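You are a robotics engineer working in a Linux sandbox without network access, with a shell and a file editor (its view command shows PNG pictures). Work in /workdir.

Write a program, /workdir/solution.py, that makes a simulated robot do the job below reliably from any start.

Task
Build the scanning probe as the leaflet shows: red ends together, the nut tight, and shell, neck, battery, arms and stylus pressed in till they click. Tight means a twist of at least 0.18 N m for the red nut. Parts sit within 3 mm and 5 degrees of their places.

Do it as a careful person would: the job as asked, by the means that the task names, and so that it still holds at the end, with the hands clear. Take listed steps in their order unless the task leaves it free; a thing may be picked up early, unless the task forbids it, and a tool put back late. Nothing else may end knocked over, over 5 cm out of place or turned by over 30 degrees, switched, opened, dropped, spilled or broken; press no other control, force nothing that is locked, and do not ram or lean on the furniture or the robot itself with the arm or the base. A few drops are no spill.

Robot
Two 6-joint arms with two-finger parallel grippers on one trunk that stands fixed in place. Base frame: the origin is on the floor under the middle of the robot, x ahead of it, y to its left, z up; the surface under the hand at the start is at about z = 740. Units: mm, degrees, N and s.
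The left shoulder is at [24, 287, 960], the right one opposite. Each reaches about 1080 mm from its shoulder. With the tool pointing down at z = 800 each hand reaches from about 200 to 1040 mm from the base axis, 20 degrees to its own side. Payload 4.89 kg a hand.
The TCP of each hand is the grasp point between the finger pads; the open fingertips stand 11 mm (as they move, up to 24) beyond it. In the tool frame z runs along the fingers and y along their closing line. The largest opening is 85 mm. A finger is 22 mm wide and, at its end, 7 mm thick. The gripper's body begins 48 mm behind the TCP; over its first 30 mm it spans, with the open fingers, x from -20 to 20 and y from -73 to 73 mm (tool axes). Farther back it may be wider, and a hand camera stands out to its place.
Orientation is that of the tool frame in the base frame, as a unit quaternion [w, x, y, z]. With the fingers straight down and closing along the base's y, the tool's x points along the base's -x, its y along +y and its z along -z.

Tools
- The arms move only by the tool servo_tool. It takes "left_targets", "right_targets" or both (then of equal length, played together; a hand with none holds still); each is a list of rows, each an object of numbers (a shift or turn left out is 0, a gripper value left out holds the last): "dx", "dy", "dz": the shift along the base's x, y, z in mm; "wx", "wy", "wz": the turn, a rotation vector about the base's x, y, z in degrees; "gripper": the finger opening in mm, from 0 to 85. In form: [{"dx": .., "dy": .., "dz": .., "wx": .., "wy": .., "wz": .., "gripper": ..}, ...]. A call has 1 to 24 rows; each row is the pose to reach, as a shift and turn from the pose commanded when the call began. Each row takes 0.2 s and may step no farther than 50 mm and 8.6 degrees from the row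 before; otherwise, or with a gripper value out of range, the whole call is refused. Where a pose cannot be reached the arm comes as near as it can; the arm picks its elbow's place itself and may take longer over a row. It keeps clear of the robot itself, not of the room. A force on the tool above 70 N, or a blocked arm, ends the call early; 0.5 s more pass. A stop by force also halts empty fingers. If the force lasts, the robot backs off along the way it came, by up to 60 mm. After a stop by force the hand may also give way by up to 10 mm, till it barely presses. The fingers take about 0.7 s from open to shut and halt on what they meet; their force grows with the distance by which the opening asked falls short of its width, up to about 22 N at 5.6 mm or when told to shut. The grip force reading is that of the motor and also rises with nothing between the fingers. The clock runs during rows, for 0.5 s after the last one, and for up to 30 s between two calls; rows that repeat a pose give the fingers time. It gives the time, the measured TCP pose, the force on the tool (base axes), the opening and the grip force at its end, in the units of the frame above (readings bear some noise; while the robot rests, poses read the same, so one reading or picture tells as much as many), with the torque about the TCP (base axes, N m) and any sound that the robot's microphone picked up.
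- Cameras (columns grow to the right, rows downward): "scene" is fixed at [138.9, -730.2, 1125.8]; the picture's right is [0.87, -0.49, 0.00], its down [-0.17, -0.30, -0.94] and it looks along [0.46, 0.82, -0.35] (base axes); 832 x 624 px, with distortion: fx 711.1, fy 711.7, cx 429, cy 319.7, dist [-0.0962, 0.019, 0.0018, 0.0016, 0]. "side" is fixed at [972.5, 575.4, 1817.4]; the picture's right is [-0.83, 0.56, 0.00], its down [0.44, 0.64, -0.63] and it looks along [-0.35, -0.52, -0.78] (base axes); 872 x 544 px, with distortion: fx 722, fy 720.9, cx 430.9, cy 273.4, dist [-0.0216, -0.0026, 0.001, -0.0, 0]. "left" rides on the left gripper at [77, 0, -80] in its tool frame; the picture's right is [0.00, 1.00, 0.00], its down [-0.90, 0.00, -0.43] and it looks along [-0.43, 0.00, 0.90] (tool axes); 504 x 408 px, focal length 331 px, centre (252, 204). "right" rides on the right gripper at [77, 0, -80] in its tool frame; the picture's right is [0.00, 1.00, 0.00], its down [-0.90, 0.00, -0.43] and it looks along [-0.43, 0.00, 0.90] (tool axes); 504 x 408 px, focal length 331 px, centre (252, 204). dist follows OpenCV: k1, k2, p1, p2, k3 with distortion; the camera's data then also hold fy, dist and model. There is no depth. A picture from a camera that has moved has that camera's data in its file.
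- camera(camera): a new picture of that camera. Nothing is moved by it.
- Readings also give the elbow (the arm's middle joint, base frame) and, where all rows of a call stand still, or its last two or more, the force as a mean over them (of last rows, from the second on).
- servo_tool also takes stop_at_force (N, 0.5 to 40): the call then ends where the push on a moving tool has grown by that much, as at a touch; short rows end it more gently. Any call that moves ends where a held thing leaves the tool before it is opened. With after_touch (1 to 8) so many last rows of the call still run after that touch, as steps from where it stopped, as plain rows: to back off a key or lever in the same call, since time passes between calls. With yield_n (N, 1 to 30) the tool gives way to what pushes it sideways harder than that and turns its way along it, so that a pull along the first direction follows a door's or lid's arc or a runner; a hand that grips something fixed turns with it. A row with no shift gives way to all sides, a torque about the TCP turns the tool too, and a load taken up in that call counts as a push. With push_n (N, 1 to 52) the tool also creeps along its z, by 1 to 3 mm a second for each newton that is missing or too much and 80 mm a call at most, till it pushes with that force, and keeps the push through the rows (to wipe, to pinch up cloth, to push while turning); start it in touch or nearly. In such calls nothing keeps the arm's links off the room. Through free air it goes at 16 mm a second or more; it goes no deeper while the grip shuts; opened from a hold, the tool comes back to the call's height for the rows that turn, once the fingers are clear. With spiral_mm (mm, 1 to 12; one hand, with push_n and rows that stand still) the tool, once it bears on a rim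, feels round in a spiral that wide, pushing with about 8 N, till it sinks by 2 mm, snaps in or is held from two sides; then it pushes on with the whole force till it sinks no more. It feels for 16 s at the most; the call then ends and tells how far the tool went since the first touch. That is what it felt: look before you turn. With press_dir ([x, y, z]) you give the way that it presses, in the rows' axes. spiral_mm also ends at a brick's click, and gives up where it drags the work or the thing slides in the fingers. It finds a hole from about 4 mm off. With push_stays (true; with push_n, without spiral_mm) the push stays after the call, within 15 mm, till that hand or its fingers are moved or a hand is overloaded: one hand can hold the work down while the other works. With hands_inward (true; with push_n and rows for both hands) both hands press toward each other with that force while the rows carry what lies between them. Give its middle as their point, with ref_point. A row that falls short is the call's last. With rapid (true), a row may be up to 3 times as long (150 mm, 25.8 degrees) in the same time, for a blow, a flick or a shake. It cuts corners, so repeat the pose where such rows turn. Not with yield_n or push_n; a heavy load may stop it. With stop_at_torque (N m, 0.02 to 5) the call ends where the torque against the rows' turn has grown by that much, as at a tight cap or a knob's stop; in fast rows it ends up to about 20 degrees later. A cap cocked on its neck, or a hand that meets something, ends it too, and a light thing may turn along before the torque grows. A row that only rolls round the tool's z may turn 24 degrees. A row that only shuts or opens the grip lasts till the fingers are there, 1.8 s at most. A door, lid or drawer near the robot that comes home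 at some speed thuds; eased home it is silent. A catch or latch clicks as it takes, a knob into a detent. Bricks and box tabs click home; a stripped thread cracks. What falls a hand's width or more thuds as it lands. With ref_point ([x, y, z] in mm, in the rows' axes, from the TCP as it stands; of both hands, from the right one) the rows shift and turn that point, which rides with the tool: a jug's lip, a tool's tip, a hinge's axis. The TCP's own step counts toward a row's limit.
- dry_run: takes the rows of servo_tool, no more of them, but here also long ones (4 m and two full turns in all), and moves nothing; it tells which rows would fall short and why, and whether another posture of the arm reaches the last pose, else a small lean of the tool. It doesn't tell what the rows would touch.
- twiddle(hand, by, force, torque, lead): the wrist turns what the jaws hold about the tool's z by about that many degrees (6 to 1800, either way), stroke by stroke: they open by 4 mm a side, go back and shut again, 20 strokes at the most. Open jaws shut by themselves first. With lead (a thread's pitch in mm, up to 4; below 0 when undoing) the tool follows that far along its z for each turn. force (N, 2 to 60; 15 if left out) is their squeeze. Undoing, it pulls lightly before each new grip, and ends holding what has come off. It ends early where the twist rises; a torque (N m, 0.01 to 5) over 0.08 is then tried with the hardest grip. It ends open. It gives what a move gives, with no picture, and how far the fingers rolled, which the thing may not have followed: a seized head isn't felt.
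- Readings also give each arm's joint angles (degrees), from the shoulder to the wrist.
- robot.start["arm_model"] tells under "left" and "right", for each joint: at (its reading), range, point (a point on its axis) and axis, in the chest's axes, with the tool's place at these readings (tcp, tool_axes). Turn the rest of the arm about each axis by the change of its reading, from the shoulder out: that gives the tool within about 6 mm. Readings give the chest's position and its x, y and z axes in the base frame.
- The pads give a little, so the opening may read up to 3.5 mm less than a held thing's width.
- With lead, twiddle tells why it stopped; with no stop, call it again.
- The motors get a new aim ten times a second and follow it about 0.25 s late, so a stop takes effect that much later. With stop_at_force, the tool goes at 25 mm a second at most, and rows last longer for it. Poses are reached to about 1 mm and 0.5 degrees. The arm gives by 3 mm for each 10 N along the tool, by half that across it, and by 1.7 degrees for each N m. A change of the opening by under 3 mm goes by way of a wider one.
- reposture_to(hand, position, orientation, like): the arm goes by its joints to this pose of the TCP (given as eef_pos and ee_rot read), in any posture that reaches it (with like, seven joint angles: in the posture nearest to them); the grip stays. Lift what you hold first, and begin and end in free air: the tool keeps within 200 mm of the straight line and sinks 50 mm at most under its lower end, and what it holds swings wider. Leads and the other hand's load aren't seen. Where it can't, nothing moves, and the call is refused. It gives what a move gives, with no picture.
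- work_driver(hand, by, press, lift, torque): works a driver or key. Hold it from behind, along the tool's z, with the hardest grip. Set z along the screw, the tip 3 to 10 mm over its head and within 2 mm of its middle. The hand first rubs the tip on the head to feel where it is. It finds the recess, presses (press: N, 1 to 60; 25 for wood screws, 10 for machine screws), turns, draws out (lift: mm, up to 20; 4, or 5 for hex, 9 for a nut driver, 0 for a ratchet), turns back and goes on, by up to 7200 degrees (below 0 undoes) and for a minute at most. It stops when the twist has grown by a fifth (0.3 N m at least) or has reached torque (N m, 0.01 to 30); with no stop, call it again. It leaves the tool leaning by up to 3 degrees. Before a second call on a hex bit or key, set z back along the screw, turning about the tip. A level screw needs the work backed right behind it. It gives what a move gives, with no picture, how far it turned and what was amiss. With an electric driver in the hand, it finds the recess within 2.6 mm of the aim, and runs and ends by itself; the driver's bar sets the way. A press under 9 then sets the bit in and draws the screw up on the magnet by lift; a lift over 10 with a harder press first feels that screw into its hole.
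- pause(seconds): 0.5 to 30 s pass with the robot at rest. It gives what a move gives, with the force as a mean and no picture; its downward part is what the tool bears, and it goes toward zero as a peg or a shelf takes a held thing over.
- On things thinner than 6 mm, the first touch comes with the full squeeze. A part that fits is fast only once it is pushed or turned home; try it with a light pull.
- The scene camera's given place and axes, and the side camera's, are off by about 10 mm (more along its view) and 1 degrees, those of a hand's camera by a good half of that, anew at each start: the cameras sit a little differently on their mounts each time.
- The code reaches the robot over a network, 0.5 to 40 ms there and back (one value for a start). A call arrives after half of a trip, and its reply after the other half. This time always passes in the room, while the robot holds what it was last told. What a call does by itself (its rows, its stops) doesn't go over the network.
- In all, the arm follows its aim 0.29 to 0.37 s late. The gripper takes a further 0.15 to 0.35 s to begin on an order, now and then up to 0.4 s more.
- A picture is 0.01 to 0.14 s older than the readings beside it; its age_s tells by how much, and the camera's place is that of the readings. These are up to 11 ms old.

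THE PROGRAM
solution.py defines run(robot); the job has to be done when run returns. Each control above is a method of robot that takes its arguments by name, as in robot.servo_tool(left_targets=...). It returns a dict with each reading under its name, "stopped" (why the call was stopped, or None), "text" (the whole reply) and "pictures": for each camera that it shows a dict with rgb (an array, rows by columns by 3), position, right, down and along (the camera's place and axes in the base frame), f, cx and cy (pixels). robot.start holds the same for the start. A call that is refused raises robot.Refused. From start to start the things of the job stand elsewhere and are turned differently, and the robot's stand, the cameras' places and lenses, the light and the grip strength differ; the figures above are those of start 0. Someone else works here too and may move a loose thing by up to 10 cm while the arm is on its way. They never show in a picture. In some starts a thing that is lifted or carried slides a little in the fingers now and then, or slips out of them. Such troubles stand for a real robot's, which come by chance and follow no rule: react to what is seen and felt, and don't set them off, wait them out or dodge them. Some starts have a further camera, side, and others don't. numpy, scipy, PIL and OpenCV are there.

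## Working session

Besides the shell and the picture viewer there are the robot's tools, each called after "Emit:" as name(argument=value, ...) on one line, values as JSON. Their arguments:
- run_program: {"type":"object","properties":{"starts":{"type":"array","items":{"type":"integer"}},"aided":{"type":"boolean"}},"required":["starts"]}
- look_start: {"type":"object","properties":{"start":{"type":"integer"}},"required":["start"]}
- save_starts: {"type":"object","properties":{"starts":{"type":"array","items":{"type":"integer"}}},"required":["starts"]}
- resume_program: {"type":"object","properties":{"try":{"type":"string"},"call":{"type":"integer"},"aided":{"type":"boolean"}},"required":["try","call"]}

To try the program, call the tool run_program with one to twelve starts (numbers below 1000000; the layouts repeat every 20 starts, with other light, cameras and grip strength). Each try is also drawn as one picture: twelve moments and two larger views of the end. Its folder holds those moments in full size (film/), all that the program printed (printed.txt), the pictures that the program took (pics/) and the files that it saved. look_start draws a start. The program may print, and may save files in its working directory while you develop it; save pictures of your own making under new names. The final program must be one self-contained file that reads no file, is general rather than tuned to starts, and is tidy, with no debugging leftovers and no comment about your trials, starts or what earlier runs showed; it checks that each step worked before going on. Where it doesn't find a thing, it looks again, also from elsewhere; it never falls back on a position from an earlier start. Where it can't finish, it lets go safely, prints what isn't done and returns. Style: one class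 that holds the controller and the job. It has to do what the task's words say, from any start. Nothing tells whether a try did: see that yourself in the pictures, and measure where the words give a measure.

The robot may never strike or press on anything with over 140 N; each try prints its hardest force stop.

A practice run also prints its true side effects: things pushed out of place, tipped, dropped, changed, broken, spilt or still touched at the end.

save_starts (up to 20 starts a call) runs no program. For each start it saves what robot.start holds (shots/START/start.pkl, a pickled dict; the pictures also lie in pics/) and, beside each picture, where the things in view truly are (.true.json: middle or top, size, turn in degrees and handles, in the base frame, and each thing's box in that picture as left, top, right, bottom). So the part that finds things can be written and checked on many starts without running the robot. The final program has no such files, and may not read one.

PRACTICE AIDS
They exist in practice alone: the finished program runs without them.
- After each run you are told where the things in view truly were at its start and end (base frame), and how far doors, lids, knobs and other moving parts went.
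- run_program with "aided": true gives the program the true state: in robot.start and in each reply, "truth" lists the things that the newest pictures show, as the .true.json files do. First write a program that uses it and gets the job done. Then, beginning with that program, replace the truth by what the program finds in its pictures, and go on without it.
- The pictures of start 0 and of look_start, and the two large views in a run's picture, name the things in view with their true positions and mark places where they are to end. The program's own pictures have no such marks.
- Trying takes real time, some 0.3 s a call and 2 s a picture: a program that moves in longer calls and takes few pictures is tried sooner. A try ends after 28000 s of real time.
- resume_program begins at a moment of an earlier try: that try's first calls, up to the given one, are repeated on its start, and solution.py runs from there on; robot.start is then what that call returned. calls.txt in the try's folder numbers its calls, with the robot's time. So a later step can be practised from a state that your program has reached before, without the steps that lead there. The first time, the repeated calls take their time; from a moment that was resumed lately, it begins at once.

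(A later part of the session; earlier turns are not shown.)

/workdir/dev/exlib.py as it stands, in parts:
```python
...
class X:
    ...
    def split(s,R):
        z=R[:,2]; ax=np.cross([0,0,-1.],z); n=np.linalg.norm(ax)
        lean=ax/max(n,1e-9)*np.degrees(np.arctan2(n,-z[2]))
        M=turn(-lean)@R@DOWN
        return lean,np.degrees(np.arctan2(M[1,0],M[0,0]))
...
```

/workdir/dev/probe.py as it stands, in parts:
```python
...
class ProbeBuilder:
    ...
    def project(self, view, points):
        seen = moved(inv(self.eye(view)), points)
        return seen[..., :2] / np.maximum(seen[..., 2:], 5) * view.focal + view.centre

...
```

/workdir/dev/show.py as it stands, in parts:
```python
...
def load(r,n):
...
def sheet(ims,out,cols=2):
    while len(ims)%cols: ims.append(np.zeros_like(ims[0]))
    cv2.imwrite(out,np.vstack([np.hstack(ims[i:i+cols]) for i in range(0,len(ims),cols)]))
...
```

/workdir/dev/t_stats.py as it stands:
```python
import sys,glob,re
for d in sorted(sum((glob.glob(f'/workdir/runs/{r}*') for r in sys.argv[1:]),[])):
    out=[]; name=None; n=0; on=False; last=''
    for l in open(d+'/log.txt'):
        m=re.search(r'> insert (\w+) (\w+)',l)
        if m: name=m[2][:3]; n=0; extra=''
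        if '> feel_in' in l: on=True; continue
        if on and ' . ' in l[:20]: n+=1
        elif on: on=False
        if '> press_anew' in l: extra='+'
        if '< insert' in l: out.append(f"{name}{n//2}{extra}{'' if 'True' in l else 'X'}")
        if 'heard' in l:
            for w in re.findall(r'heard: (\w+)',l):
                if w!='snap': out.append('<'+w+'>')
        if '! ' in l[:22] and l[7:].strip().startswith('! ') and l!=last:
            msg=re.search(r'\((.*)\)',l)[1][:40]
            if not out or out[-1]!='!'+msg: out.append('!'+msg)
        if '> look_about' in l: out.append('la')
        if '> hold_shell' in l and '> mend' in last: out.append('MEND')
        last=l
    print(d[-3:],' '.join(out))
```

View /workdir/runs/018_start148/film.png

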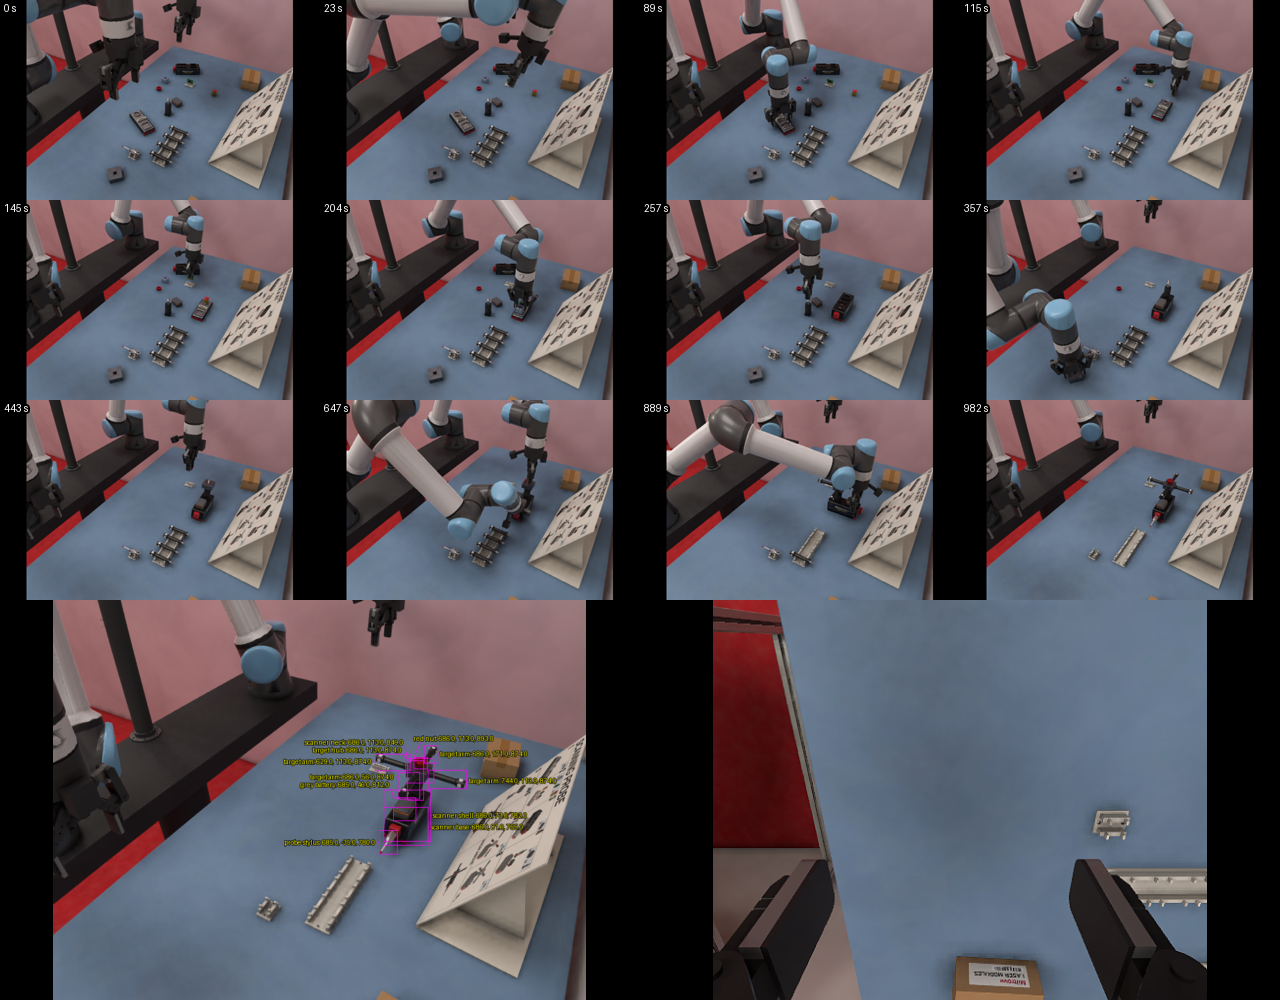

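```bash
cd /workdir; cp solution.py dev/solution_v4.py; cd dev; cat brief.sh; grep -n "DROP\|^ *[0-9.]* *! \|install\|TRUTH" ../runs/017_start5007/log.txt | cut -c1-150 | head -70
```

```text
#!/bin/sh
# brief.sh run from_time to_time : log without motion lines
awk -v a=$2 -v b=$3 '$1+0>=a && $1+0<=b' /workdir/runs/$1/log.txt | grep -v '^ *[0-9.]* *\. [lr] .*[0-9] $' | grep -v "> look_round\|> check_grip\|> free_place\|> find_work\|> proud\|< proud\|> mend\|> press\|> feel_in\|force=[0-9.]*$" | sed 's/  */ /g' | cut -c1-${4:-150}
7:   5.7     TRUTH probe stylus [ 534. -386.  764.] -90.0 tilt 90
8:   5.7     TRUTH target arm [ 652. -204.  763.] -90.0 tilt 90
9:   5.7     TRUTH target arm [ 652. -254.  763.] -90.0 tilt 90
10:   5.7     TRUTH target arm [ 652. -306.  763.] -90.0 tilt 90
11:   5.7     TRUTH target arm [ 652. -356.  763.] -90.0 tilt 90
95: 118.3     TRUTH scanner base [440.  11. 755.] -90.0 tilt 0
99: 118.3   > install laser
118: 140.0      TRUTH laser module [440.  54. 798.] 63.0 tilt 0
138: 154.3      TRUTH laser module [440.  54. 776.] 63.0 tilt 0
146: 154.3   > install board
160: 170.3    DROP board z 109
162: 175.1    ! install RuntimeError('the board has slipped')
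165: 175.9   > install board
170: 178.2       TRUTH circuit board [536.  79. 742.] -1.0 tilt 90
198: 224.1     TRUTH circuit board [516.  85. 742.] -143.0 tilt 90
199: 224.1     TRUTH scanner shell [579.   8. 765.] 75.0 tilt 0
240: 285.1     TRUTH circuit board [370. 195. 757.] 86.0 tilt 90
254: 302.0      ! set_down RuntimeError("the right hand can't reach [333. 180. 801.]")
255: 302.0     ! pick_up RuntimeError("the right hand can't reach [333. 180. 801.]")
256: 302.0    ! install RuntimeError("the right hand can't reach [333. 180. 801.]")
267: 314.9   > install board
272: 322.7     TRUTH circuit board [356. 181. 756.] 99.0 tilt 0
289: 338.9      TRUTH circuit board [437.  12. 785.] 90.0 tilt 5
380: 428.3    ! install RuntimeError("the board doesn't go home")
382: 428.3   > install board
386: 430.0     TRUTH circuit board [361. 198. 755.] 70.0 tilt 0
403: 447.2      TRUTH circuit board [441.  12. 801.] 90.0 tilt 0
423: 460.6      TRUTH circuit board [440.  11. 777.] 90.0 tilt 0
431: 460.6   > install camera
450: 479.8      TRUTH camera module [440. -31. 798.] 0.0 tilt 0
467: 489.0      TRUTH camera module [440. -31. 776.] 0.0 tilt 0
475: 489.0   > install shell
517: 553.0      TRUTH scanner shell [509.   5. 834.] -90.0 tilt 0
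537: 569.0      TRUTH scanner shell [439.   3. 782.] -90.0 tilt 0
545: 569.0   > install neck
560: 584.9    DROP neck z 123
562: 589.0    ! install RuntimeError('the neck has slipped')
565: 589.9   > install neck
570: 591.9       TRUTH scanner neck [510.  55. 790.] 106.0 tilt 0
598: 628.0      TRUTH scanner neck [440.  44. 872.] 89.0 tilt 0
615: 637.5      TRUTH scanner neck [439.  43. 849.] 89.0 tilt 0
623: 637.5   > install battery
628: 645.7     TRUTH grey battery [656.  17. 753.] -164.0 tilt 0
668: 701.0     TRUTH grey battery [655.  16. 757.] 156.0 tilt 90
689: 733.6     TRUTH grey battery [655.   0. 753.] 155.0 tilt 180
706: 752.5      TRUTH grey battery [438. -23. 835.] -90.0 tilt 180
814: 872.1    ! install RuntimeError("the battery doesn't go home")
816: 872.1   > install battery
820: 873.6     TRUTH grey battery [ 490. -181.  753.] -170.0 tilt 180
911: 960.4    ! install RuntimeError("the battery doesn't go home")
913: 960.4   > install battery
931: 976.6      TRUTH grey battery [439. -25. 831.] -90.0 tilt 179
1007:1047.0    ! install RuntimeError("the battery doesn't go home")
1009:1047.0   > install battery
1098:1128.0    ! install RuntimeError("the battery doesn't go home")
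1100:1128.0   > install battery
1104:1129.6     TRUTH grey battery [ 384. -181.  753.] -170.0 tilt 180
1193:1215.5    ! install RuntimeError("the battery doesn't go home")
```

```bash
cd /workdir/dev; ./brief.sh 017_start5007 637 760 170 | grep -v "stopped in" | head -70; cat show.py
```

```text
 637.5 > sits left neck 3.5
 637.5 TRUTH scanner neck [439. 43. 849.] 89.0 tilt 0
 637.5 LOOK 57 left
 637.5 fit 57 base 6 0.72 [438.6 12.1 740.1] y-90.1 d [ 0.1 -0. -0. ] [0. 0. 0.1]
 637.5 fit 57 neck 1 0.69 [438.7 44.3 799.5] y-0.3 d [ 0.1 -0.2 -0.1] [-0. -0.2 -0.2]
 637.5 < sits True
 637.5 > install battery
 637.5 > pick_up battery
 637.5 plan battery right 33.8 [728.9 -17. 740. ] y9.9 [438.5 -22.9 799.6] y89.9
 645.7 TRUTH grey battery [656. 17. 753.] -164.0 tilt 0
 645.7 LOOK 58 right
 645.7 refind 58 battery 0.00 [728.9 -17. 740. ] y9.9 d [ 0. 0. -0.] [ 0. 0. -0.]
 645.7 > look_for battery
 648.3 LOOK 59 right
 648.3 search battery 0.75 [656. 17.1 740. ] y13.4 up [-0. 0. 1.]
 648.3 search battery 0.42 [658.9 5.1 757.5] y-164.7 up [ 0. 1. -0.]
 648.3 search battery 0.26 [661.6 13.8 764.4] y-154.6 up [-1. 0. 0.]
 648.3 search battery 0.81 [656.1 17.7 766.8] y15.2 up [ 0. 0. -1.]
 648.3 > look_about left
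 659.5 LOOK 60 left
 664.0 LOOK 61 left
 668.6 LOOK 62 left
 668.6 make_out battery [656.1 17.7] 0.87 [655.3 18.3 766.8] y15.4 up [-0. 0. -1.]
 668.6 rescue battery left 254.0 [655.3 18.3 766.8] y15.4 up [-0. 0. -1.] -> [-0. -1. -0.]
 675.1 LOOK 63 left
 675.1 refind 63 battery 0.52 [655.4 18.9 766.8] y15.6 d [ 0.3 -0.6 0. ] [ 0. -0. -0.2]
 675.1 > take left battery
 682.7 < take True
 682.7 > set_down left
 697.2 rescue battery left 313.3 [649.4 3.1 757.5] y-24.6 up [-0. -1. -0.] -> [-0. -0. 1.]
 701.0 TRUTH grey battery [655. 16. 757.] 156.0 tilt 90
 701.0 LOOK 64 left
 701.0 refind 64 battery 0.52 [649.5 4.6 757.5] y-24.2 d [-0.6 -0. 1.4] [-0. -0.4 0. ]
 701.0 > take left battery
 708.8 < take True
 708.8 > set_down left
 722.2 plan battery right 33.7 [655. -0. 740.] y-24.6 [438.5 -22.9 799.6] y89.9
 733.6 TRUTH grey battery [655. 0. 753.] 155.0 tilt 180
 733.6 LOOK 65 right
 733.6 refind 65 battery 0.55 [656.1 0.4 740. ] y-24.7 d [0.8 0.9 0. ] [ 0. -0. -0.1]
 733.6 > take right battery
 740.2 < take True
 751.1 > insert right battery
 752.5 TRUTH grey battery [438. -23. 835.] -90.0 tilt 180
 752.5 LOOK 66 right
 752.5 fit 66 battery 1 0.49 [437.9 -22.8 823.1] y90.1 d [-0.8 -0.6 1.6] [ 0. -0. -0.]
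 752.5 fit 66 base 6 0.85 [439.2 11.6 740.1] y-89.9 d [ 0.6 -0.5 0. ] [-0. -0. 0.2]
"""show.py out run n n ... : pictures with the model drawn as it was believed AFTER that picture (or before, with 'b')."""
import sys,pickle,os; sys.path.insert(0,'/workdir/dev'); from probe import *
def rundir(r):
    import glob; return sorted(glob.glob(f'/workdir/runs/{r}*'))[0]
def load(r,n):
    d=pickle.load(open(f'{rundir(r)}/v{n:03d}.pkl','rb')); st=pickle.load(open(f'{rundir(r)}/start.pkl','rb'))
    b=ProbeBuilder(Record(start=st)); b.state=d['state']; b.mount=d['mount']; b.mount_error=d['err']; b.tint=d['tint']
    def B(x):
        o=b.body(x[0],x[1],x[2]); o.grip=x[3]; return o
    b.loose=[B(x) for x in d['loose']]; b.built=[B(x) for x in d['built']]
    v=b.view_of(d['hand'],d['picture']); v.rgb=d['picture']['rgb']; v.truth=d['truth']
    for h,x in d['held'].items():
        o=next(o for o in b.loose+b.built if o.name==x[0] and np.allclose(o.pose,x[1])); b.held[h]=o; o.pose=b.tool(h)@o.grip
    return b,v
def draw(b,v,bodies=None,k=2,gain=1.0):
    im=cv2.resize(np.uint8(255*(v.rgb/255.)**gain),None,fx=k,fy=k,interpolation=cv2.INTER_CUBIC)[...,::-1].copy(); al=b.loose+b.built
    for o in al if bodies is None else bodies:
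        t=b.trace(v,o,[x for x in al if x is not o])
        for p in t.pixels: cv2.circle(im,tuple(np.int32((p+0.5)*k)),0,(0,255,255) if any(o is x for x in b.held.values()) else (0,255,0),-1)
    return im
def sheet(ims,out,cols=2):
    while len(ims)%cols: ims.append(np.zeros_like(ims[0]))
    cv2.imwrite(out,np.vstack([np.hstack(ims[i:i+cols]) for i in range(0,len(ims),cols)]))
if __name__=='__main__':
    ims=[]; a=sys.argv[2:]; k=float(os.environ.get('K',1.5))
    for x in a:
        r,n=x.split(':'); b,v=load(r,int(n)); im=draw(b,v,k=k,gain=0.75); cv2.putText(im,x,(5,20),0,0.6,(255,255,255),2); ims.append(im)
    sheet(ims,sys.argv[1],int(os.environ.get('C',2)))
```

```bash
cd /workdir/dev; cat > crop.py <<'EOF'
"""crop.py out run:n:name[:half] ... : enlarged raw crops round the true place of a thing."""
import sys; from show import *
ims=[]
for x in sys.argv[2:]:
    r,n,name,*h=x.split(':'); b,v=load(r,int(n)); half=int(h[0]) if h else 60
    t=[t for t in v.truth if name in t['name']]
    if not t: print('none',x); continue
    p=b.project(v,np.array(t[0]['centre'],float)); c,rw=int(p[0]),int(p[1])
    im=np.pad(v.rgb,((half*2,half*2),(half*2,half*2),(0,0)))[max(rw+half,0):rw+3*half,max(c+half,0):c+3*half]
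    im=cv2.resize(np.uint8(255*(im/255.)**0.7),(400,400),interpolation=cv2.INTER_CUBIC)[...,::-1].copy()
    cv2.putText(im,f"{r[-4:]}:{n} tilt {t[0].get('tilt')}",(5,20),0,0.6,(255,255,255),2); ims.append(im)
sheet(ims,sys.argv[1],int(os.environ.get('C',3)))
EOF
OMP_NUM_THREADS=1 python3 crop.py /tmp/m.png 017_start5007:60:grey:50 017_start5007:61:grey:50 017_start5007:62:grey:50 017_start5007:63:grey:70 017_start5007:64:grey:70 017_start5007:65:grey:70
```

```text
(no output)
```

View /tmp/m.png

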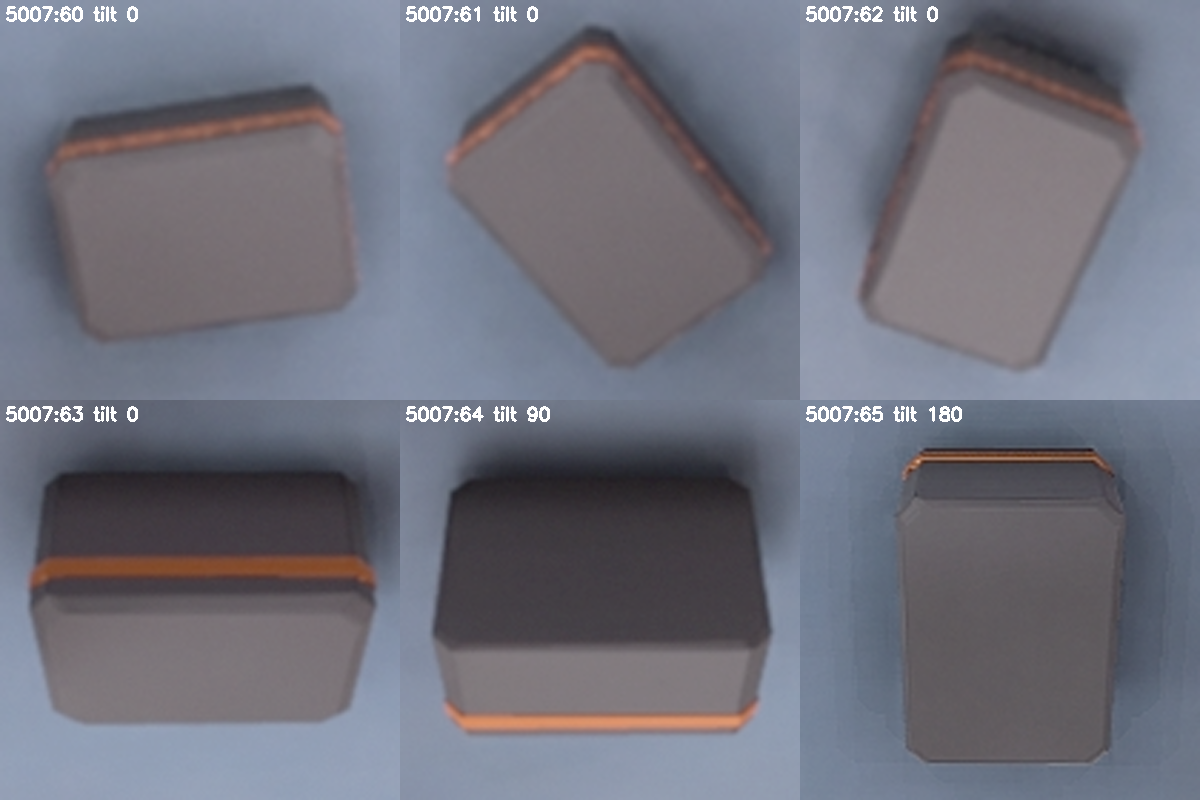

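```bash
cd /workdir/dev; grep -n "DROP\|^ *[0-9.]* *! install" ../runs/017_start5009/log.txt | cut -c1-150 | head -20; T=$(grep "DROP neck" ../runs/017_start5009/log.txt | awk '{print int($1)}'); ./brief.sh 017_start5009 $T $((T+150)) 170 | grep -v "stopped in" | head -60
```

```text
111: 126.8    DROP laser z 85
113: 131.7    ! install RuntimeError('the laser has slipped')
260: 253.1    ! install RuntimeError('the camera has slipped')
293: 290.7    DROP camera z 102
295: 294.8    ! install RuntimeError('the camera has slipped')
371: 358.6    DROP shell z 108
373: 365.1    ! install RuntimeError('the shell has slipped')
520: 545.6    DROP neck z 179
522: 549.7    ! install RuntimeError('the neck has slipped')
712: 862.9    ! install RuntimeError("the neck can't be picked up")
918:1205.8    ! install RuntimeError("the neck can't be picked up")
1085:1457.5    ! install RuntimeError("the neck can't be picked up")
1180:1516.8    ! install RuntimeError("the neck can't be picked up")
 545.6 DROP neck z 179
 549.7 ! install RuntimeError('the neck has slipped')
 549.7 > recover 
 550.5 > install neck
 550.5 > pick_up neck
 550.5 > look_for neck
 552.6 TRUTH scanner neck [525. 133. 754.] 157.0 tilt 90
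 552.6 LOOK 58 left
 552.6 search neck 0.24 [508.4 121.3 740. ] y70.3 up [-0. 0. 1.]
 552.6 search neck 0.58 [505.5 86.5 754.4] y157.3 up [ 0. 1. -0.]
 552.6 > look_about left
 558.4 LOOK 59 left
 562.9 LOOK 60 left
 567.4 LOOK 61 left
 567.4 make_out neck [520.5 131.1] 0.42 [470.8 132.4 775.4] y0.2 up [ 0. 1. -0.]
 567.4 rescue neck left 87.9 [470.8 132.4 775.4] y0.2 up [ 0. 1. -0.] -> [0. 0. 1.]
 585.7 LOOK 62 left
 585.7 refind 62 neck 0.00 [470.8 132.4 775.4] y0.2 d [0. 0. 0.] [ 0. -0. -0.]
 585.7 > look_for neck
 592.0 LOOK 63 left
 592.0 search neck 0.32 [510.8 123.6 740. ] y36.3 up [ 0. -0. 1.]
 592.0 search neck 0.39 [503.8 81.3 754.4] y157.6 up [-0. 1. -0.]
 592.0 > look_about left
 597.9 LOOK 64 left
 602.4 LOOK 65 left
 606.9 LOOK 66 left
 606.9 make_out neck [518.4 126. ] 0.39 [474.2 27.5 789.4] y178.0 up [0. 1. 0.]
 606.9 rescue neck left 88.7 [474.2 27.5 789.4] y178.0 up [0. 1. 0.] -> [ 0. -0. 1.]
 618.8 LOOK 67 left
 618.8 refind 67 neck 0.21 [474.2 27.5 789.4] y178.0 d [ 0. 0. -0.] [-0. 0. 0.]
 618.8 > look_for neck
 623.8 LOOK 68 left
 623.8 search neck 0.27 [513.1 123.4 740. ] y19.7 up [-0. -0. 1.]
 623.8 search neck 0.63 [505.4 86.5 754.4] y157.2 up [-0. 1. -0.]
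 623.8 > look_about left
 629.7 LOOK 69 left
 634.2 LOOK 70 left
 638.7 LOOK 71 left
 638.7 make_out neck [520.3 131.1] 0.41 [471.9 133.5 775.4] y-0.2 up [-0. 1. -0.]
 638.7 rescue neck left 87.9 [471.9 133.5 775.4] y-0.2 up [-0. 1. -0.] -> [-0. 0. 1.]
 657.4 LOOK 72 left
 657.4 refind 72 neck 0.00 [471.9 133.5 775.4] y-0.2 d [0. 0. 0.] [ 0. 0. -0.]
 657.4 > look_for neck
 663.6 LOOK 73 left
 663.6 search neck 0.22 [512.2 127.6 740. ] y47.6 up [-0. 0. 1.]
 663.6 search neck 0.64 [505.2 86.4 754.4] y157.2 up [-0. 1. -0.]
 663.6 > look_about left
 669.6 LOOK 74 left
 674.1 LOOK 75 left
 678.6 LOOK 76 left
 678.6 make_out neck [520.2 131. ] 0.52 [474.7 31. 782.4] y179.2 up [-0. 1. 0.]
 678.6 rescue neck left 88.7 [474.7 31. 782.4] y179.2 up [-0. 1. 0.] -> [-0. -0. 1.]
 691.3 LOOK 77 left
 691.3 refind 77 neck 0.00 [474.7 31. 782.4] y179.2 d [-0. 0. -0.] [ 0. -0. -0.]
 691.3 > look_for neck
```

```bash
cd /workdir/dev; OMP_NUM_THREADS=1 K=1.2 python3 show.py /tmp/m.png 017_start5009:58 017_start5009:59 017_start5009:60 017_start5009:61
```

```text
(no output)
```

View /tmp/m.png

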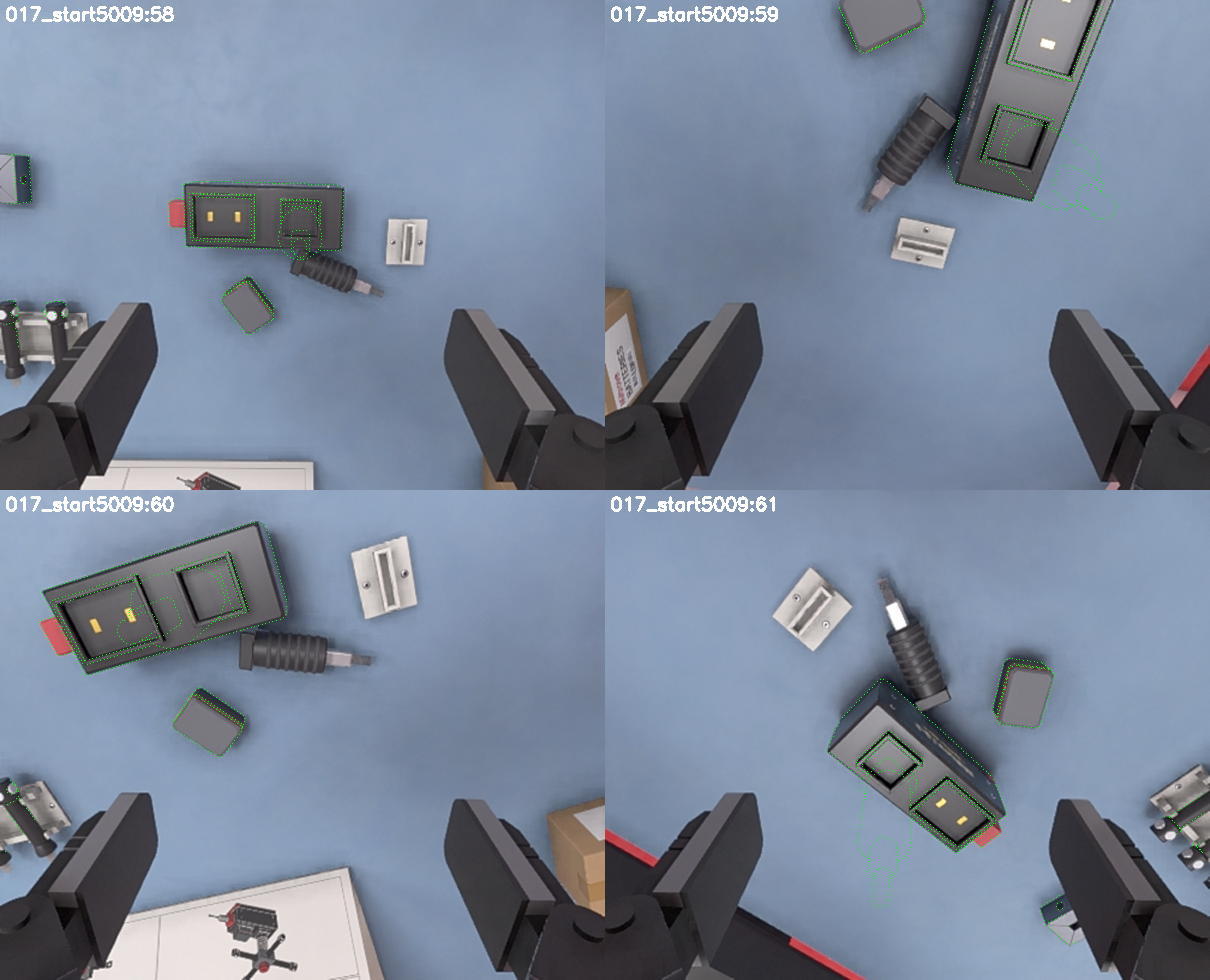

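```bash
cd /workdir/runs; grep -H "has slipped')" */log.txt | grep "! install\|! set_base" | sed 's/  */ /g; s/log.txt//; s/RuntimeError//' | cut -c1-90; echo; head -1 017_start500*/log.txt | grep -v '^$' | cut -c1-300; grep -H DROP 017_start500*/log.txt | sed 's/  */ /g'
```

```text
014_start135/: 388.1 ! install ('the nut has slipped')
017_start144/: 300.6 ! install ('the battery has slipped')
017_start144/: 347.9 ! install ('the battery has slipped')
017_start5006/: 157.9 ! install ('the laser has slipped')
017_start5006/: 316.6 ! install ('the laser has slipped')
017_start5006/: 603.3 ! install ('the shell has slipped')
017_start5007/: 175.1 ! install ('the board has slipped')
017_start5007/: 589.0 ! install ('the neck has slipped')
017_start5008/: 161.2 ! install ('the board has slipped')
017_start5008/: 343.8 ! install ('the neck has slipped')
017_start5008/: 452.7 ! install ('the battery has slipped')
017_start5008/: 549.9 ! install ('the battery has slipped')
017_start5008/: 682.5 ! install ('the hub has slipped')
017_start5008/: 804.1 ! install ('the nut has slipped')
017_start5008/:1358.1 ! install ('the stylus has slipped')
017_start5009/: 131.7 ! install ('the laser has slipped')
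017_start5009/: 253.1 ! install ('the camera has slipped')
017_start5009/: 294.8 ! install ('the camera has slipped')
017_start5009/: 365.1 ! install ('the shell has slipped')
017_start5009/: 549.7 ! install ('the neck has slipped')

==> 017_start5006/log.txt <==
   0.0  {'board': [5.708945928051777], 'shell': [5.558812010994591], 'arm': [5.684013427831285], 'nut': [3.4239300790762517], 'laser': [2.9482482906412817], 'hub': [3.6547695232137403], 'battery': [7.042628031355451]}
==> 017_start5007/log.txt <==
   0.0  {'board': [3.2529938608999367], 'stylus': [2.6663579544283045], 'hub': [6.8797318936239815], 'neck': [5.148480356533703]}
==> 017_start5008/log.txt <==
   0.0  {'board': [7.343307997304277], 'stylus': [4.755709607156671], 'nut': [2.6749373845350677], 'hub': [3.491884872088276], 'battery': [4.838307509248525], 'neck': [7.215711312899601]}
==> 017_start5009/log.txt <==
   0.0  {'camera': [6.8702073585344925], 'shell': [5.019661201671633], 'stylus': [2.5078258446315043], 'laser': [2.619060616908121], 'base': [8.510824781649543], 'hub': [3.6555719029378477], 'battery': [3.0607709952758198], 'neck': [6.223344056627178]}
017_start5006/log.txt: 152.9 DROP laser z 92
017_start5006/log.txt: 427.2 DROP board z 103
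017_start5006/log.txt: 595.1 DROP shell z 108
017_start5007/log.txt: 170.3 DROP board z 109
017_start5007/log.txt: 584.9 DROP neck z 123
017_start5008/log.txt: 157.2 DROP board z 103
017_start5008/log.txt: 339.3 DROP neck z 172
017_start5008/log.txt: 445.8 DROP battery z 119
017_start5008/log.txt: 676.8 DROP hub z 79
017_start5008/log.txt: 799.5 DROP nut z 48
017_start5008/log.txt:1353.6 DROP stylus z 64
017_start5009/log.txt: 126.8 DROP laser z 85
017_start5009/log.txt: 290.7 DROP camera z 102
017_start5009/log.txt: 358.6 DROP shell z 108
017_start5009/log.txt: 545.6 DROP neck z 179
```

```bash
cd /workdir/dev; grep -n "can't reach" ../runs/017_start5008/log.txt | head; T=$(grep "can't reach" ../runs/017_start5008/log.txt | head -1 | awk '{print int($1)}'); awk -v a=$((T-50)) -v b=$((T+60)) '$1+0>=a && $1+0<=b' ../runs/017_start5008/log.txt | sed 's/  */ /g' | cut -c1-190 | head -70
```

```text
372: 350.8      ! set_down RuntimeError("the left hand can't reach [490. -15. 846.]")
373: 350.8     ! put_aside RuntimeError("the left hand can't reach [490. -15. 846.]")
374: 350.8    ! recover RuntimeError("the left hand can't reach [490. -15. 846.]")
383: 356.5      ! set_down RuntimeError("the left hand can't reach [489. -14. 846.]")
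384: 356.5     ! put_aside RuntimeError("the left hand can't reach [489. -14. 846.]")
385: 356.5    ! recover RuntimeError("the left hand can't reach [489. -14. 846.]")
 300.5 . l [559. 187. 832.8] [-0.1 -0.2 67.8] n4 gNone err [-1.3 1.9 0.1] 0.2 F [ 0.7 0.7 -1.2] T [0.02, -0.02, 0.0] w 55.8 
 302.4 . l [612.2 79.8 841.8] [ 0.1 -0.1 90.2] n6 gNone err [ 2. -1.1 -0.4] 0.3 F [ 0. -0.5 -0.4] T [0.03, 0.0, -0.01] w 55.8 
 302.4 > insert left shell
 303.8 . l [610. 80.3 842. ] [ 0.1 -0.1 90. ] n4 gNone err [-0.2 -0.6 -0.2] 0.2 F [ 0. -1. -1.9] T [0.0, 0.02, 0.03] w 55.8 
 303.8 > find_work left
 303.8 TRUTH scanner shell [610. 72. 834.] -90.0 tilt 0
 303.8 LOOK 33 left
 303.8 > check_grip shell
 303.8 fit 33 shell 1 0.53 [609.6 79.1 808.5] y-89.9 d [ 0. 0.4 -0.1] [-0.1 -0.2 0. ]
 303.8 fit 33 base 4 0.73 [680. 80.1 740. ] y-90.5 d [-0.3 -0.2 -0. ] [ 0. -0. -0.3]
 305.8 . l [679.1 79. 834.8] [ 0.1 -0.2 89.5] n5 gNone err [-0.8 -1. -0.6] 0.1 F [-1. -1. -0.4] T [0.04, 0.01, 0.02] w 55.8 
 305.8 > feel_in left 5.3
 308.8 . l [679.5 81.4 797.5] [ 0.1 -0.2 89.5] n12 gNone err [-0.4 1.4 -0.2] 0.1 F [ 0.3 0.1 -0.9] T [0.04, -0.03, 0.01] w 55.8 force=6.0
 310.7 . l [680.4 80.7 792.1] [ 0.1 -0.4 89.5] n6 gNone err [0.5 0.7 0.9] 0.2 F [-1.1 1.3 -0.5] T [0.1, 0.01, 0.01] w 55.8 force=6.0
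 310.7 > press left 1
 312.0 . l [679.9 80.8 789.1] [-0.1 -0.1 89.6] n5 gNone err [0.2 0.6 2.1] 0.2 F [-0.7 0.9 -0.5] T [0.06, -0.08, -0.01] w 55.8 force=6.6 heard: snap stopped in row 4 (left hand): FORCE now li
 313.0 . l [680. 80.8 789.1] [-0.1 -0.1 89.5] n2 gNone err [ 0.3 -0.2 -0.2] 0.1 F [-0.7 -0.3 -2.7] T [-0.1, -0.09, -0.01] w 55.8 
 313.0 < press -0.28
 313.0 < insert True
 314.3 . l [680. 80.8 789.2] [-0.1 -0.1 89.5] n1 g67.8 err [ 0.3 -0.2 -0.1] 0.1 F [ 0. 0.7 -0.4] T [-0.01, 0.03, -0.01] w 68.4 
 315.9 . l [681. 80.4 854.7] [-0.1 -0.1 89.5] n5 gNone err [ 1.4 -0.5 0.4] 0.1 F [-0.3 -0.2 0.8] T [-0.05, -0.03, 0.01] w 68.4 
 315.9 > sits left shell 3.5
 315.9 > find_work left
 315.9 TRUTH scanner shell [680. 73. 782.] -90.0 tilt 0
 315.9 LOOK 34 left
 315.9 fit 34 base 5 0.63 [680.4 80. 740. ] y-90.6 d [ 0.4 -0.1 -0. ] [ 0. -0. -0.1]
 315.9 > proud shell
 315.9 fit 34 shell 1 0.62 [680.5 80.1 755.7] y-90.5 d [ 0.1 0.1 -0.3] [0.2 0. 0. ]
 315.9 < proud -0.28
 315.9 < sits True
 315.9 > mend 
 315.9 > install neck
 315.9 > pick_up neck
 315.9 plan neck left 33.6 [550.6 -18. 740. ] y-74.9 [680.7 112.3 799.5] y-0.6
 317.8 . l [680.5 80.7 871.5] [-0.1 -0.1 89.5] n4 gNone err [ 0.5 -0.1 0.5] 0.1 F [0.1 0. 0.3] T [0.0, -0.02, 0.01] w 68.4 
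 321.2 . l [615.3 31.2 877.3] [-0. -0.2 7.2] n14 g85 err [-0.1 -0.2 1.5] 0.2 F [-0.1 0.6 0.1] T [0.01, 0.01, -0.01] w 85.4 
 324.7 . l [550.2 -18.9 881. ] [ 0.3 0. -74.9] n14 g85 err [-0.4 -0.9 0.5] 0.3 F [-0.4 0.2 -0.1] T [-0.01, -0.03, -0.01] w 85.4 
 324.7 LOOK 35 left
 324.7 refind 35 neck 0.71 [550.3 -18.1 740. ] y-75.7 d [ 0. -0.3 -0. ] [ 0. -0. -0.7]
 324.7 > take left neck
 327.1 . l [549.4 -18. 867.6] [ 0.2 -0. -75.5] n4 g25 err [-0.9 0.1 0.1] 0.3 F [0.1 0.5 0.1] T [0.0, -0.01, -0.01] w 24.8 
 329.8 . l [549.5 -18.4 830.6] [ 0.2 -0. -75.5] n10 gNone err [-0.8 -0.3 0.1] 0.3 F [-0.1 -0.3 -0.2] T [0.03, -0.02, 0.02] w 24.8 force=8.0
 331.2 . l [549.8 -17.6 830.6] [ 0.1 0.1 -75.5] n1 g0 err [-0.5 0.5 0.1] 0.2 F [-0.1 0.1 -0. ] T [0.01, -0.02, 0.01] w 11.2 
 332.9 . l [550.8 -18.1 845.4] [ 0.2 -0. -75.5] n5 gNone err [ 0.5 0. -0.1] 0.3 F [ 0. 0.1 -0.9] T [0.01, -0.03, -0.01] w 11.2 force=15.0
 332.9 < take True
 334.6 . l [550.6 -17.8 917.3] [ 0.1 0.1 -75.5] n5 gNone err [ 0.3 0.3 -0.8] 0.2 F [-0.8 0.5 -1.3] T [0.01, 0.02, -0.02] w 11.2 
 337.8 . l [679.8 113. 917.6] [-0.1 0.1 -0.6] n13 gNone err [-0.2 0.7 -0.5] 0.1 F [ 0.1 1.1 -1.1] T [-0.02, -0.01, 0.03] w 11.2 
 339.3 . l [680. 111.4 911.9] [-0.1 0.1 -0.6] n4 gNone err [-0. -0.9 -0.7] 0.1 F [ 1. 0.4 -0.5] T [0.04, -0.03, 0.01] w 11.2 
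 339.3 > insert left neck
 339.3 DROP neck z 172
 343.8 . l [679.9 112.8 913.3] [-0.1 0.1 -0.6] n4 gNone err [-0.1 0.5 0.7] 0.1 F [-0.1 -0. -0.2] T [-0.01, 0.01, 0.01] w 7.5 
 343.8 ! insert RuntimeError('the neck has slipped')
 343.8 ! install RuntimeError('the neck has slipped')
 343.8 > recover 
 344.6 . l [679.9 112.8 913.3] [-0.1 0.1 -0.6] n1 g0 err [-0.1 0.5 0.7] 0.1 F [0. 0.1 0.3] T [0.03, 0.02, 0.02] w 7.5 
 344.6 > put_aside left
 344.6 > free_place left
 344.6 > set_down left
 346.7 . l [679.8 112.1 918.6] [-0.2 0.1 -0.6] n4 gNone err [-0.2 -0.2 0.5] 0.2 F [-0.2 -0.1 -1.6] T [0.0, 0.03, -0.04] w 7.5 
 349.1 . l [490. -14.2 919.3] [ -0. 0.1 -40.6] n9 gNone err [0.4 0.3 1.2] 0.1 F [-1. -0.2 -1.2] T [-0.02, 0.03, 0.0] w 7.4 
 350.8 . l [489.1 -14.8 854.4] [ -0.2 -0.4 -40.6] n5 gNone err [-0.5 -0.3 8.8] 0.6 F [-3.7 -0.4 22.5] T [-0.07, 0.09, 0.01] w 7.4 
 350.8 ! set_down RuntimeError("the left hand can't reach [490. -15. 846.]")
 350.8 ! put_aside RuntimeError("the left hand can't reach [490. -15. 846.]")
 350.8 ! recover RuntimeError("the left hand can't reach [490. -15. 846.]")
 350.8 > recover 
 351.6 . l [489.1 -14.8 854.3] [ -0.1 -0.4 -40.6] n1 g0 err [-0.5 -0.3 8.7] 0.5 F [-3.6 -0. 23.1] T [-0.1, 0.04, 0.02] w 7.4 
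 351.6 > put_aside left
 351.6 > free_place left
 351.6 > set_down left
 353.6 . l [490.2 -15.2 854.5] [ -0.2 -0.1 -40.6] n4 gNone err [ 0.6 -0.7 3.8] 0.2 F [-1.5 -0.1 9.8] T [-0.09, 0.13, -0.01] w 7.4 
```

```bash
cd /workdir/dev; python3 t_stats.py 017 2>&1 | cut -c1-260; grep " mount " ../runs/017_start143/log.txt; ./brief.sh 017_start143 100 330 170 | grep -v "stopped in" | grep "fit\|TRUTH\|insert" | head -50
```

```text
142 la la las2 boa1 cam1 she1 nec1 bat1 hub1 nut1 arm1 arm1 arm1 arm1 <pop> sty1+
143 la la las2 boa1 cam15 she6 nec6 bat1 hub1 nut1 arm1 arm1 arm1 arm1 sty1
144 la la las1 boa1 cam1 she1 nec1 !'the battery has slipped' la !'the battery has slipped' la bat1 hub1 nut1 arm13X arm1 arm1 arm1 arm1 sty1
145 la la la las1 boa5 cam2 she1 nec1 bat1 hub1 nut1 arm1 arm3 arm1 arm1 sty1
006 la la la !'the laser has slipped' la la la !'the laser has slipped' la las1 boa16X boa16X !"the board doesn't go home" boa1 cam1 !'the shell has slipped' la la la la la la !"the shell can't be found" la !"the shell can't be found" la !"the shell can't be f
007 la la las2 !'the board has slipped' la la !"the right hand can't reach [333. 180. 8 boa16X boa16X !"the board doesn't go home" boa1 cam1 la she2 !'the neck has slipped' la nec1 la bat1+X bat16+X !"the battery doesn't go home" bat3+X bat1+X !"the battery do
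008 la la las2 !'the board has slipped' la boa1 cam1 she1 !'the neck has slipped' !"the left hand can't reach [490. -15. 84 !"the left hand can't reach [489. -14. 84 la nec1 !'the battery has slipped' la !'the battery has slipped' la bat3 !'the hub has slipped
009 la la !'the laser has slipped' la las3 boa1 !'the camera has slipped' la !'the camera has slipped' la cam1 !'the shell has slipped' la la she2 !'the neck has slipped' la la la la la la la la la !"the neck can't be picked up" la la la la la la la la la la !
  62.5    mount right 3 [-3.4 -3.3 -5.8] [0.54, 0.23, -0.63] med 0.36
  62.5    mount right 7 [-2.1 -4.7 -6.5] [0.27, 0.13, -0.63] med 0.39
  62.5    mount right 7 [-2.  -4.8 -6.6] [0.27, 0.13, -0.63] med 0.39
  79.9    mount left 22 [ 3.9 -2.8  8.2] [0.35, -0.26, 0.27] med 0.27
  79.9    mount left 22 [ 4.2 -2.8  8.6] [0.36, -0.32, 0.27] med 0.22
  79.9    mount left 22 [ 4.2 -2.8  8.6] [0.36, -0.32, 0.27] med 0.22
 114.5 TRUTH scanner base [491. 59. 755.] -90.0 tilt 0
 114.5 fit 16 base 1 0.73 [490.6 59.3 740. ] y-90.1 d [ 0.6 -0.7 -0. ] [ 0. 0. -0.1]
 136.2 > insert left laser
 137.6 TRUTH laser module [492. 102. 798.] 167.0 tilt 0
 137.6 fit 18 laser 1 0.84 [490.9 102.1 783.7] y-30.1 d [-0.3 -0.2 0.2] [-0. -1.1 -0. ]
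 137.6 fit 18 base 1 0.71 [489.6 58.4 740. ] y-90.1 d [-1. -0.8 0. ] [-0. -0. 0.]
 147.9 < insert True
 150.8 TRUTH laser module [492. 102. 776.] 167.0 tilt 0
 150.8 fit 19 base 2 0.76 [489.9 58.6 740. ] y-90.6 d [ 0.3 0.2 -0. ] [-0. -0. -0.5]
 150.8 fit 19 laser 1 0.80 [490.3 101.7 761.1] y-30.6 d [-0.1 0.1 -0.1] [-0. -0.2 -0. ]
 170.6 > insert left board
 172.1 TRUTH circuit board [490. 58. 801.] -91.0 tilt 0
 172.1 fit 21 board 1 0.65 [489.1 57.9 784.9] y-90.5 d [-0. -0.3 -0.1] [-0. -0. -0.]
 172.1 fit 21 base 2 0.76 [490.2 58.3 740. ] y-90.6 d [ 0.3 -0.3 0. ] [ 0. -0. 0.]
 178.5 < insert True
 181.4 TRUTH circuit board [491. 59. 777.] -91.0 tilt 0
 181.4 fit 22 base 3 0.78 [490.4 58.6 740. ] y-90.5 d [0.2 0.3 0. ] [0. 0. 0.]
 181.4 fit 22 board 1 0.79 [490.2 58.3 761.1] y-89.8 d [-0.2 -0.2 -0.1] [ 0.2 -0.1 0.8]
 202.0 > insert left camera
 203.4 TRUTH camera module [491. 15. 798.] 89.0 tilt 0
 203.4 fit 24 camera 1 0.83 [489.6 15.1 782.9] y-90.6 d [-0.3 0.1 0.1] [-0. 0.2 0. ]
 203.4 fit 24 base 3 0.81 [490.1 58.7 740. ] y-90.7 d [-0.2 0.1 -0. ] [-0. -0. -0.1]
 250.6 < insert True
 254.1 TRUTH camera module [491. 17. 776.] 89.0 tilt 0
 254.1 fit 25 base 4 0.82 [490.1 58.6 740. ] y-90.7 d [-0. -0.1 -0. ] [-0. -0. -0.1]
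 254.1 fit 25 camera 1 0.71 [489.6 17. 760.9] y-90.2 d [-0. 0.5 -0.3] [-0. -0.1 0.5]
 281.9 > insert left shell
 283.3 TRUTH scanner shell [560. 50. 834.] -91.0 tilt 0
 283.3 fit 27 shell 1 0.52 [558.5 57.7 808.2] y-90.8 d [-0.2 0.9 -0.3] [-0.1 0.6 -0.1]
 283.3 fit 27 base 4 0.58 [489.7 58.7 740. ] y-91.0 d [-0.4 0. -0. ] [ 0. -0. -0.3]
 309.9 < insert True
 312.8 TRUTH scanner shell [490. 51. 782.] -91.0 tilt 0
 312.8 fit 28 base 5 0.59 [489.1 58.5 740. ] y-91.0 d [-0.6 -0.1 -0. ] [0. 0. 0.]
 312.8 fit 28 shell 1 0.72 [489.2 58.7 755.7] y-91.1 d [ 0.1 0.2 -0.3] [ 0.2 0.3 -0.1]
```

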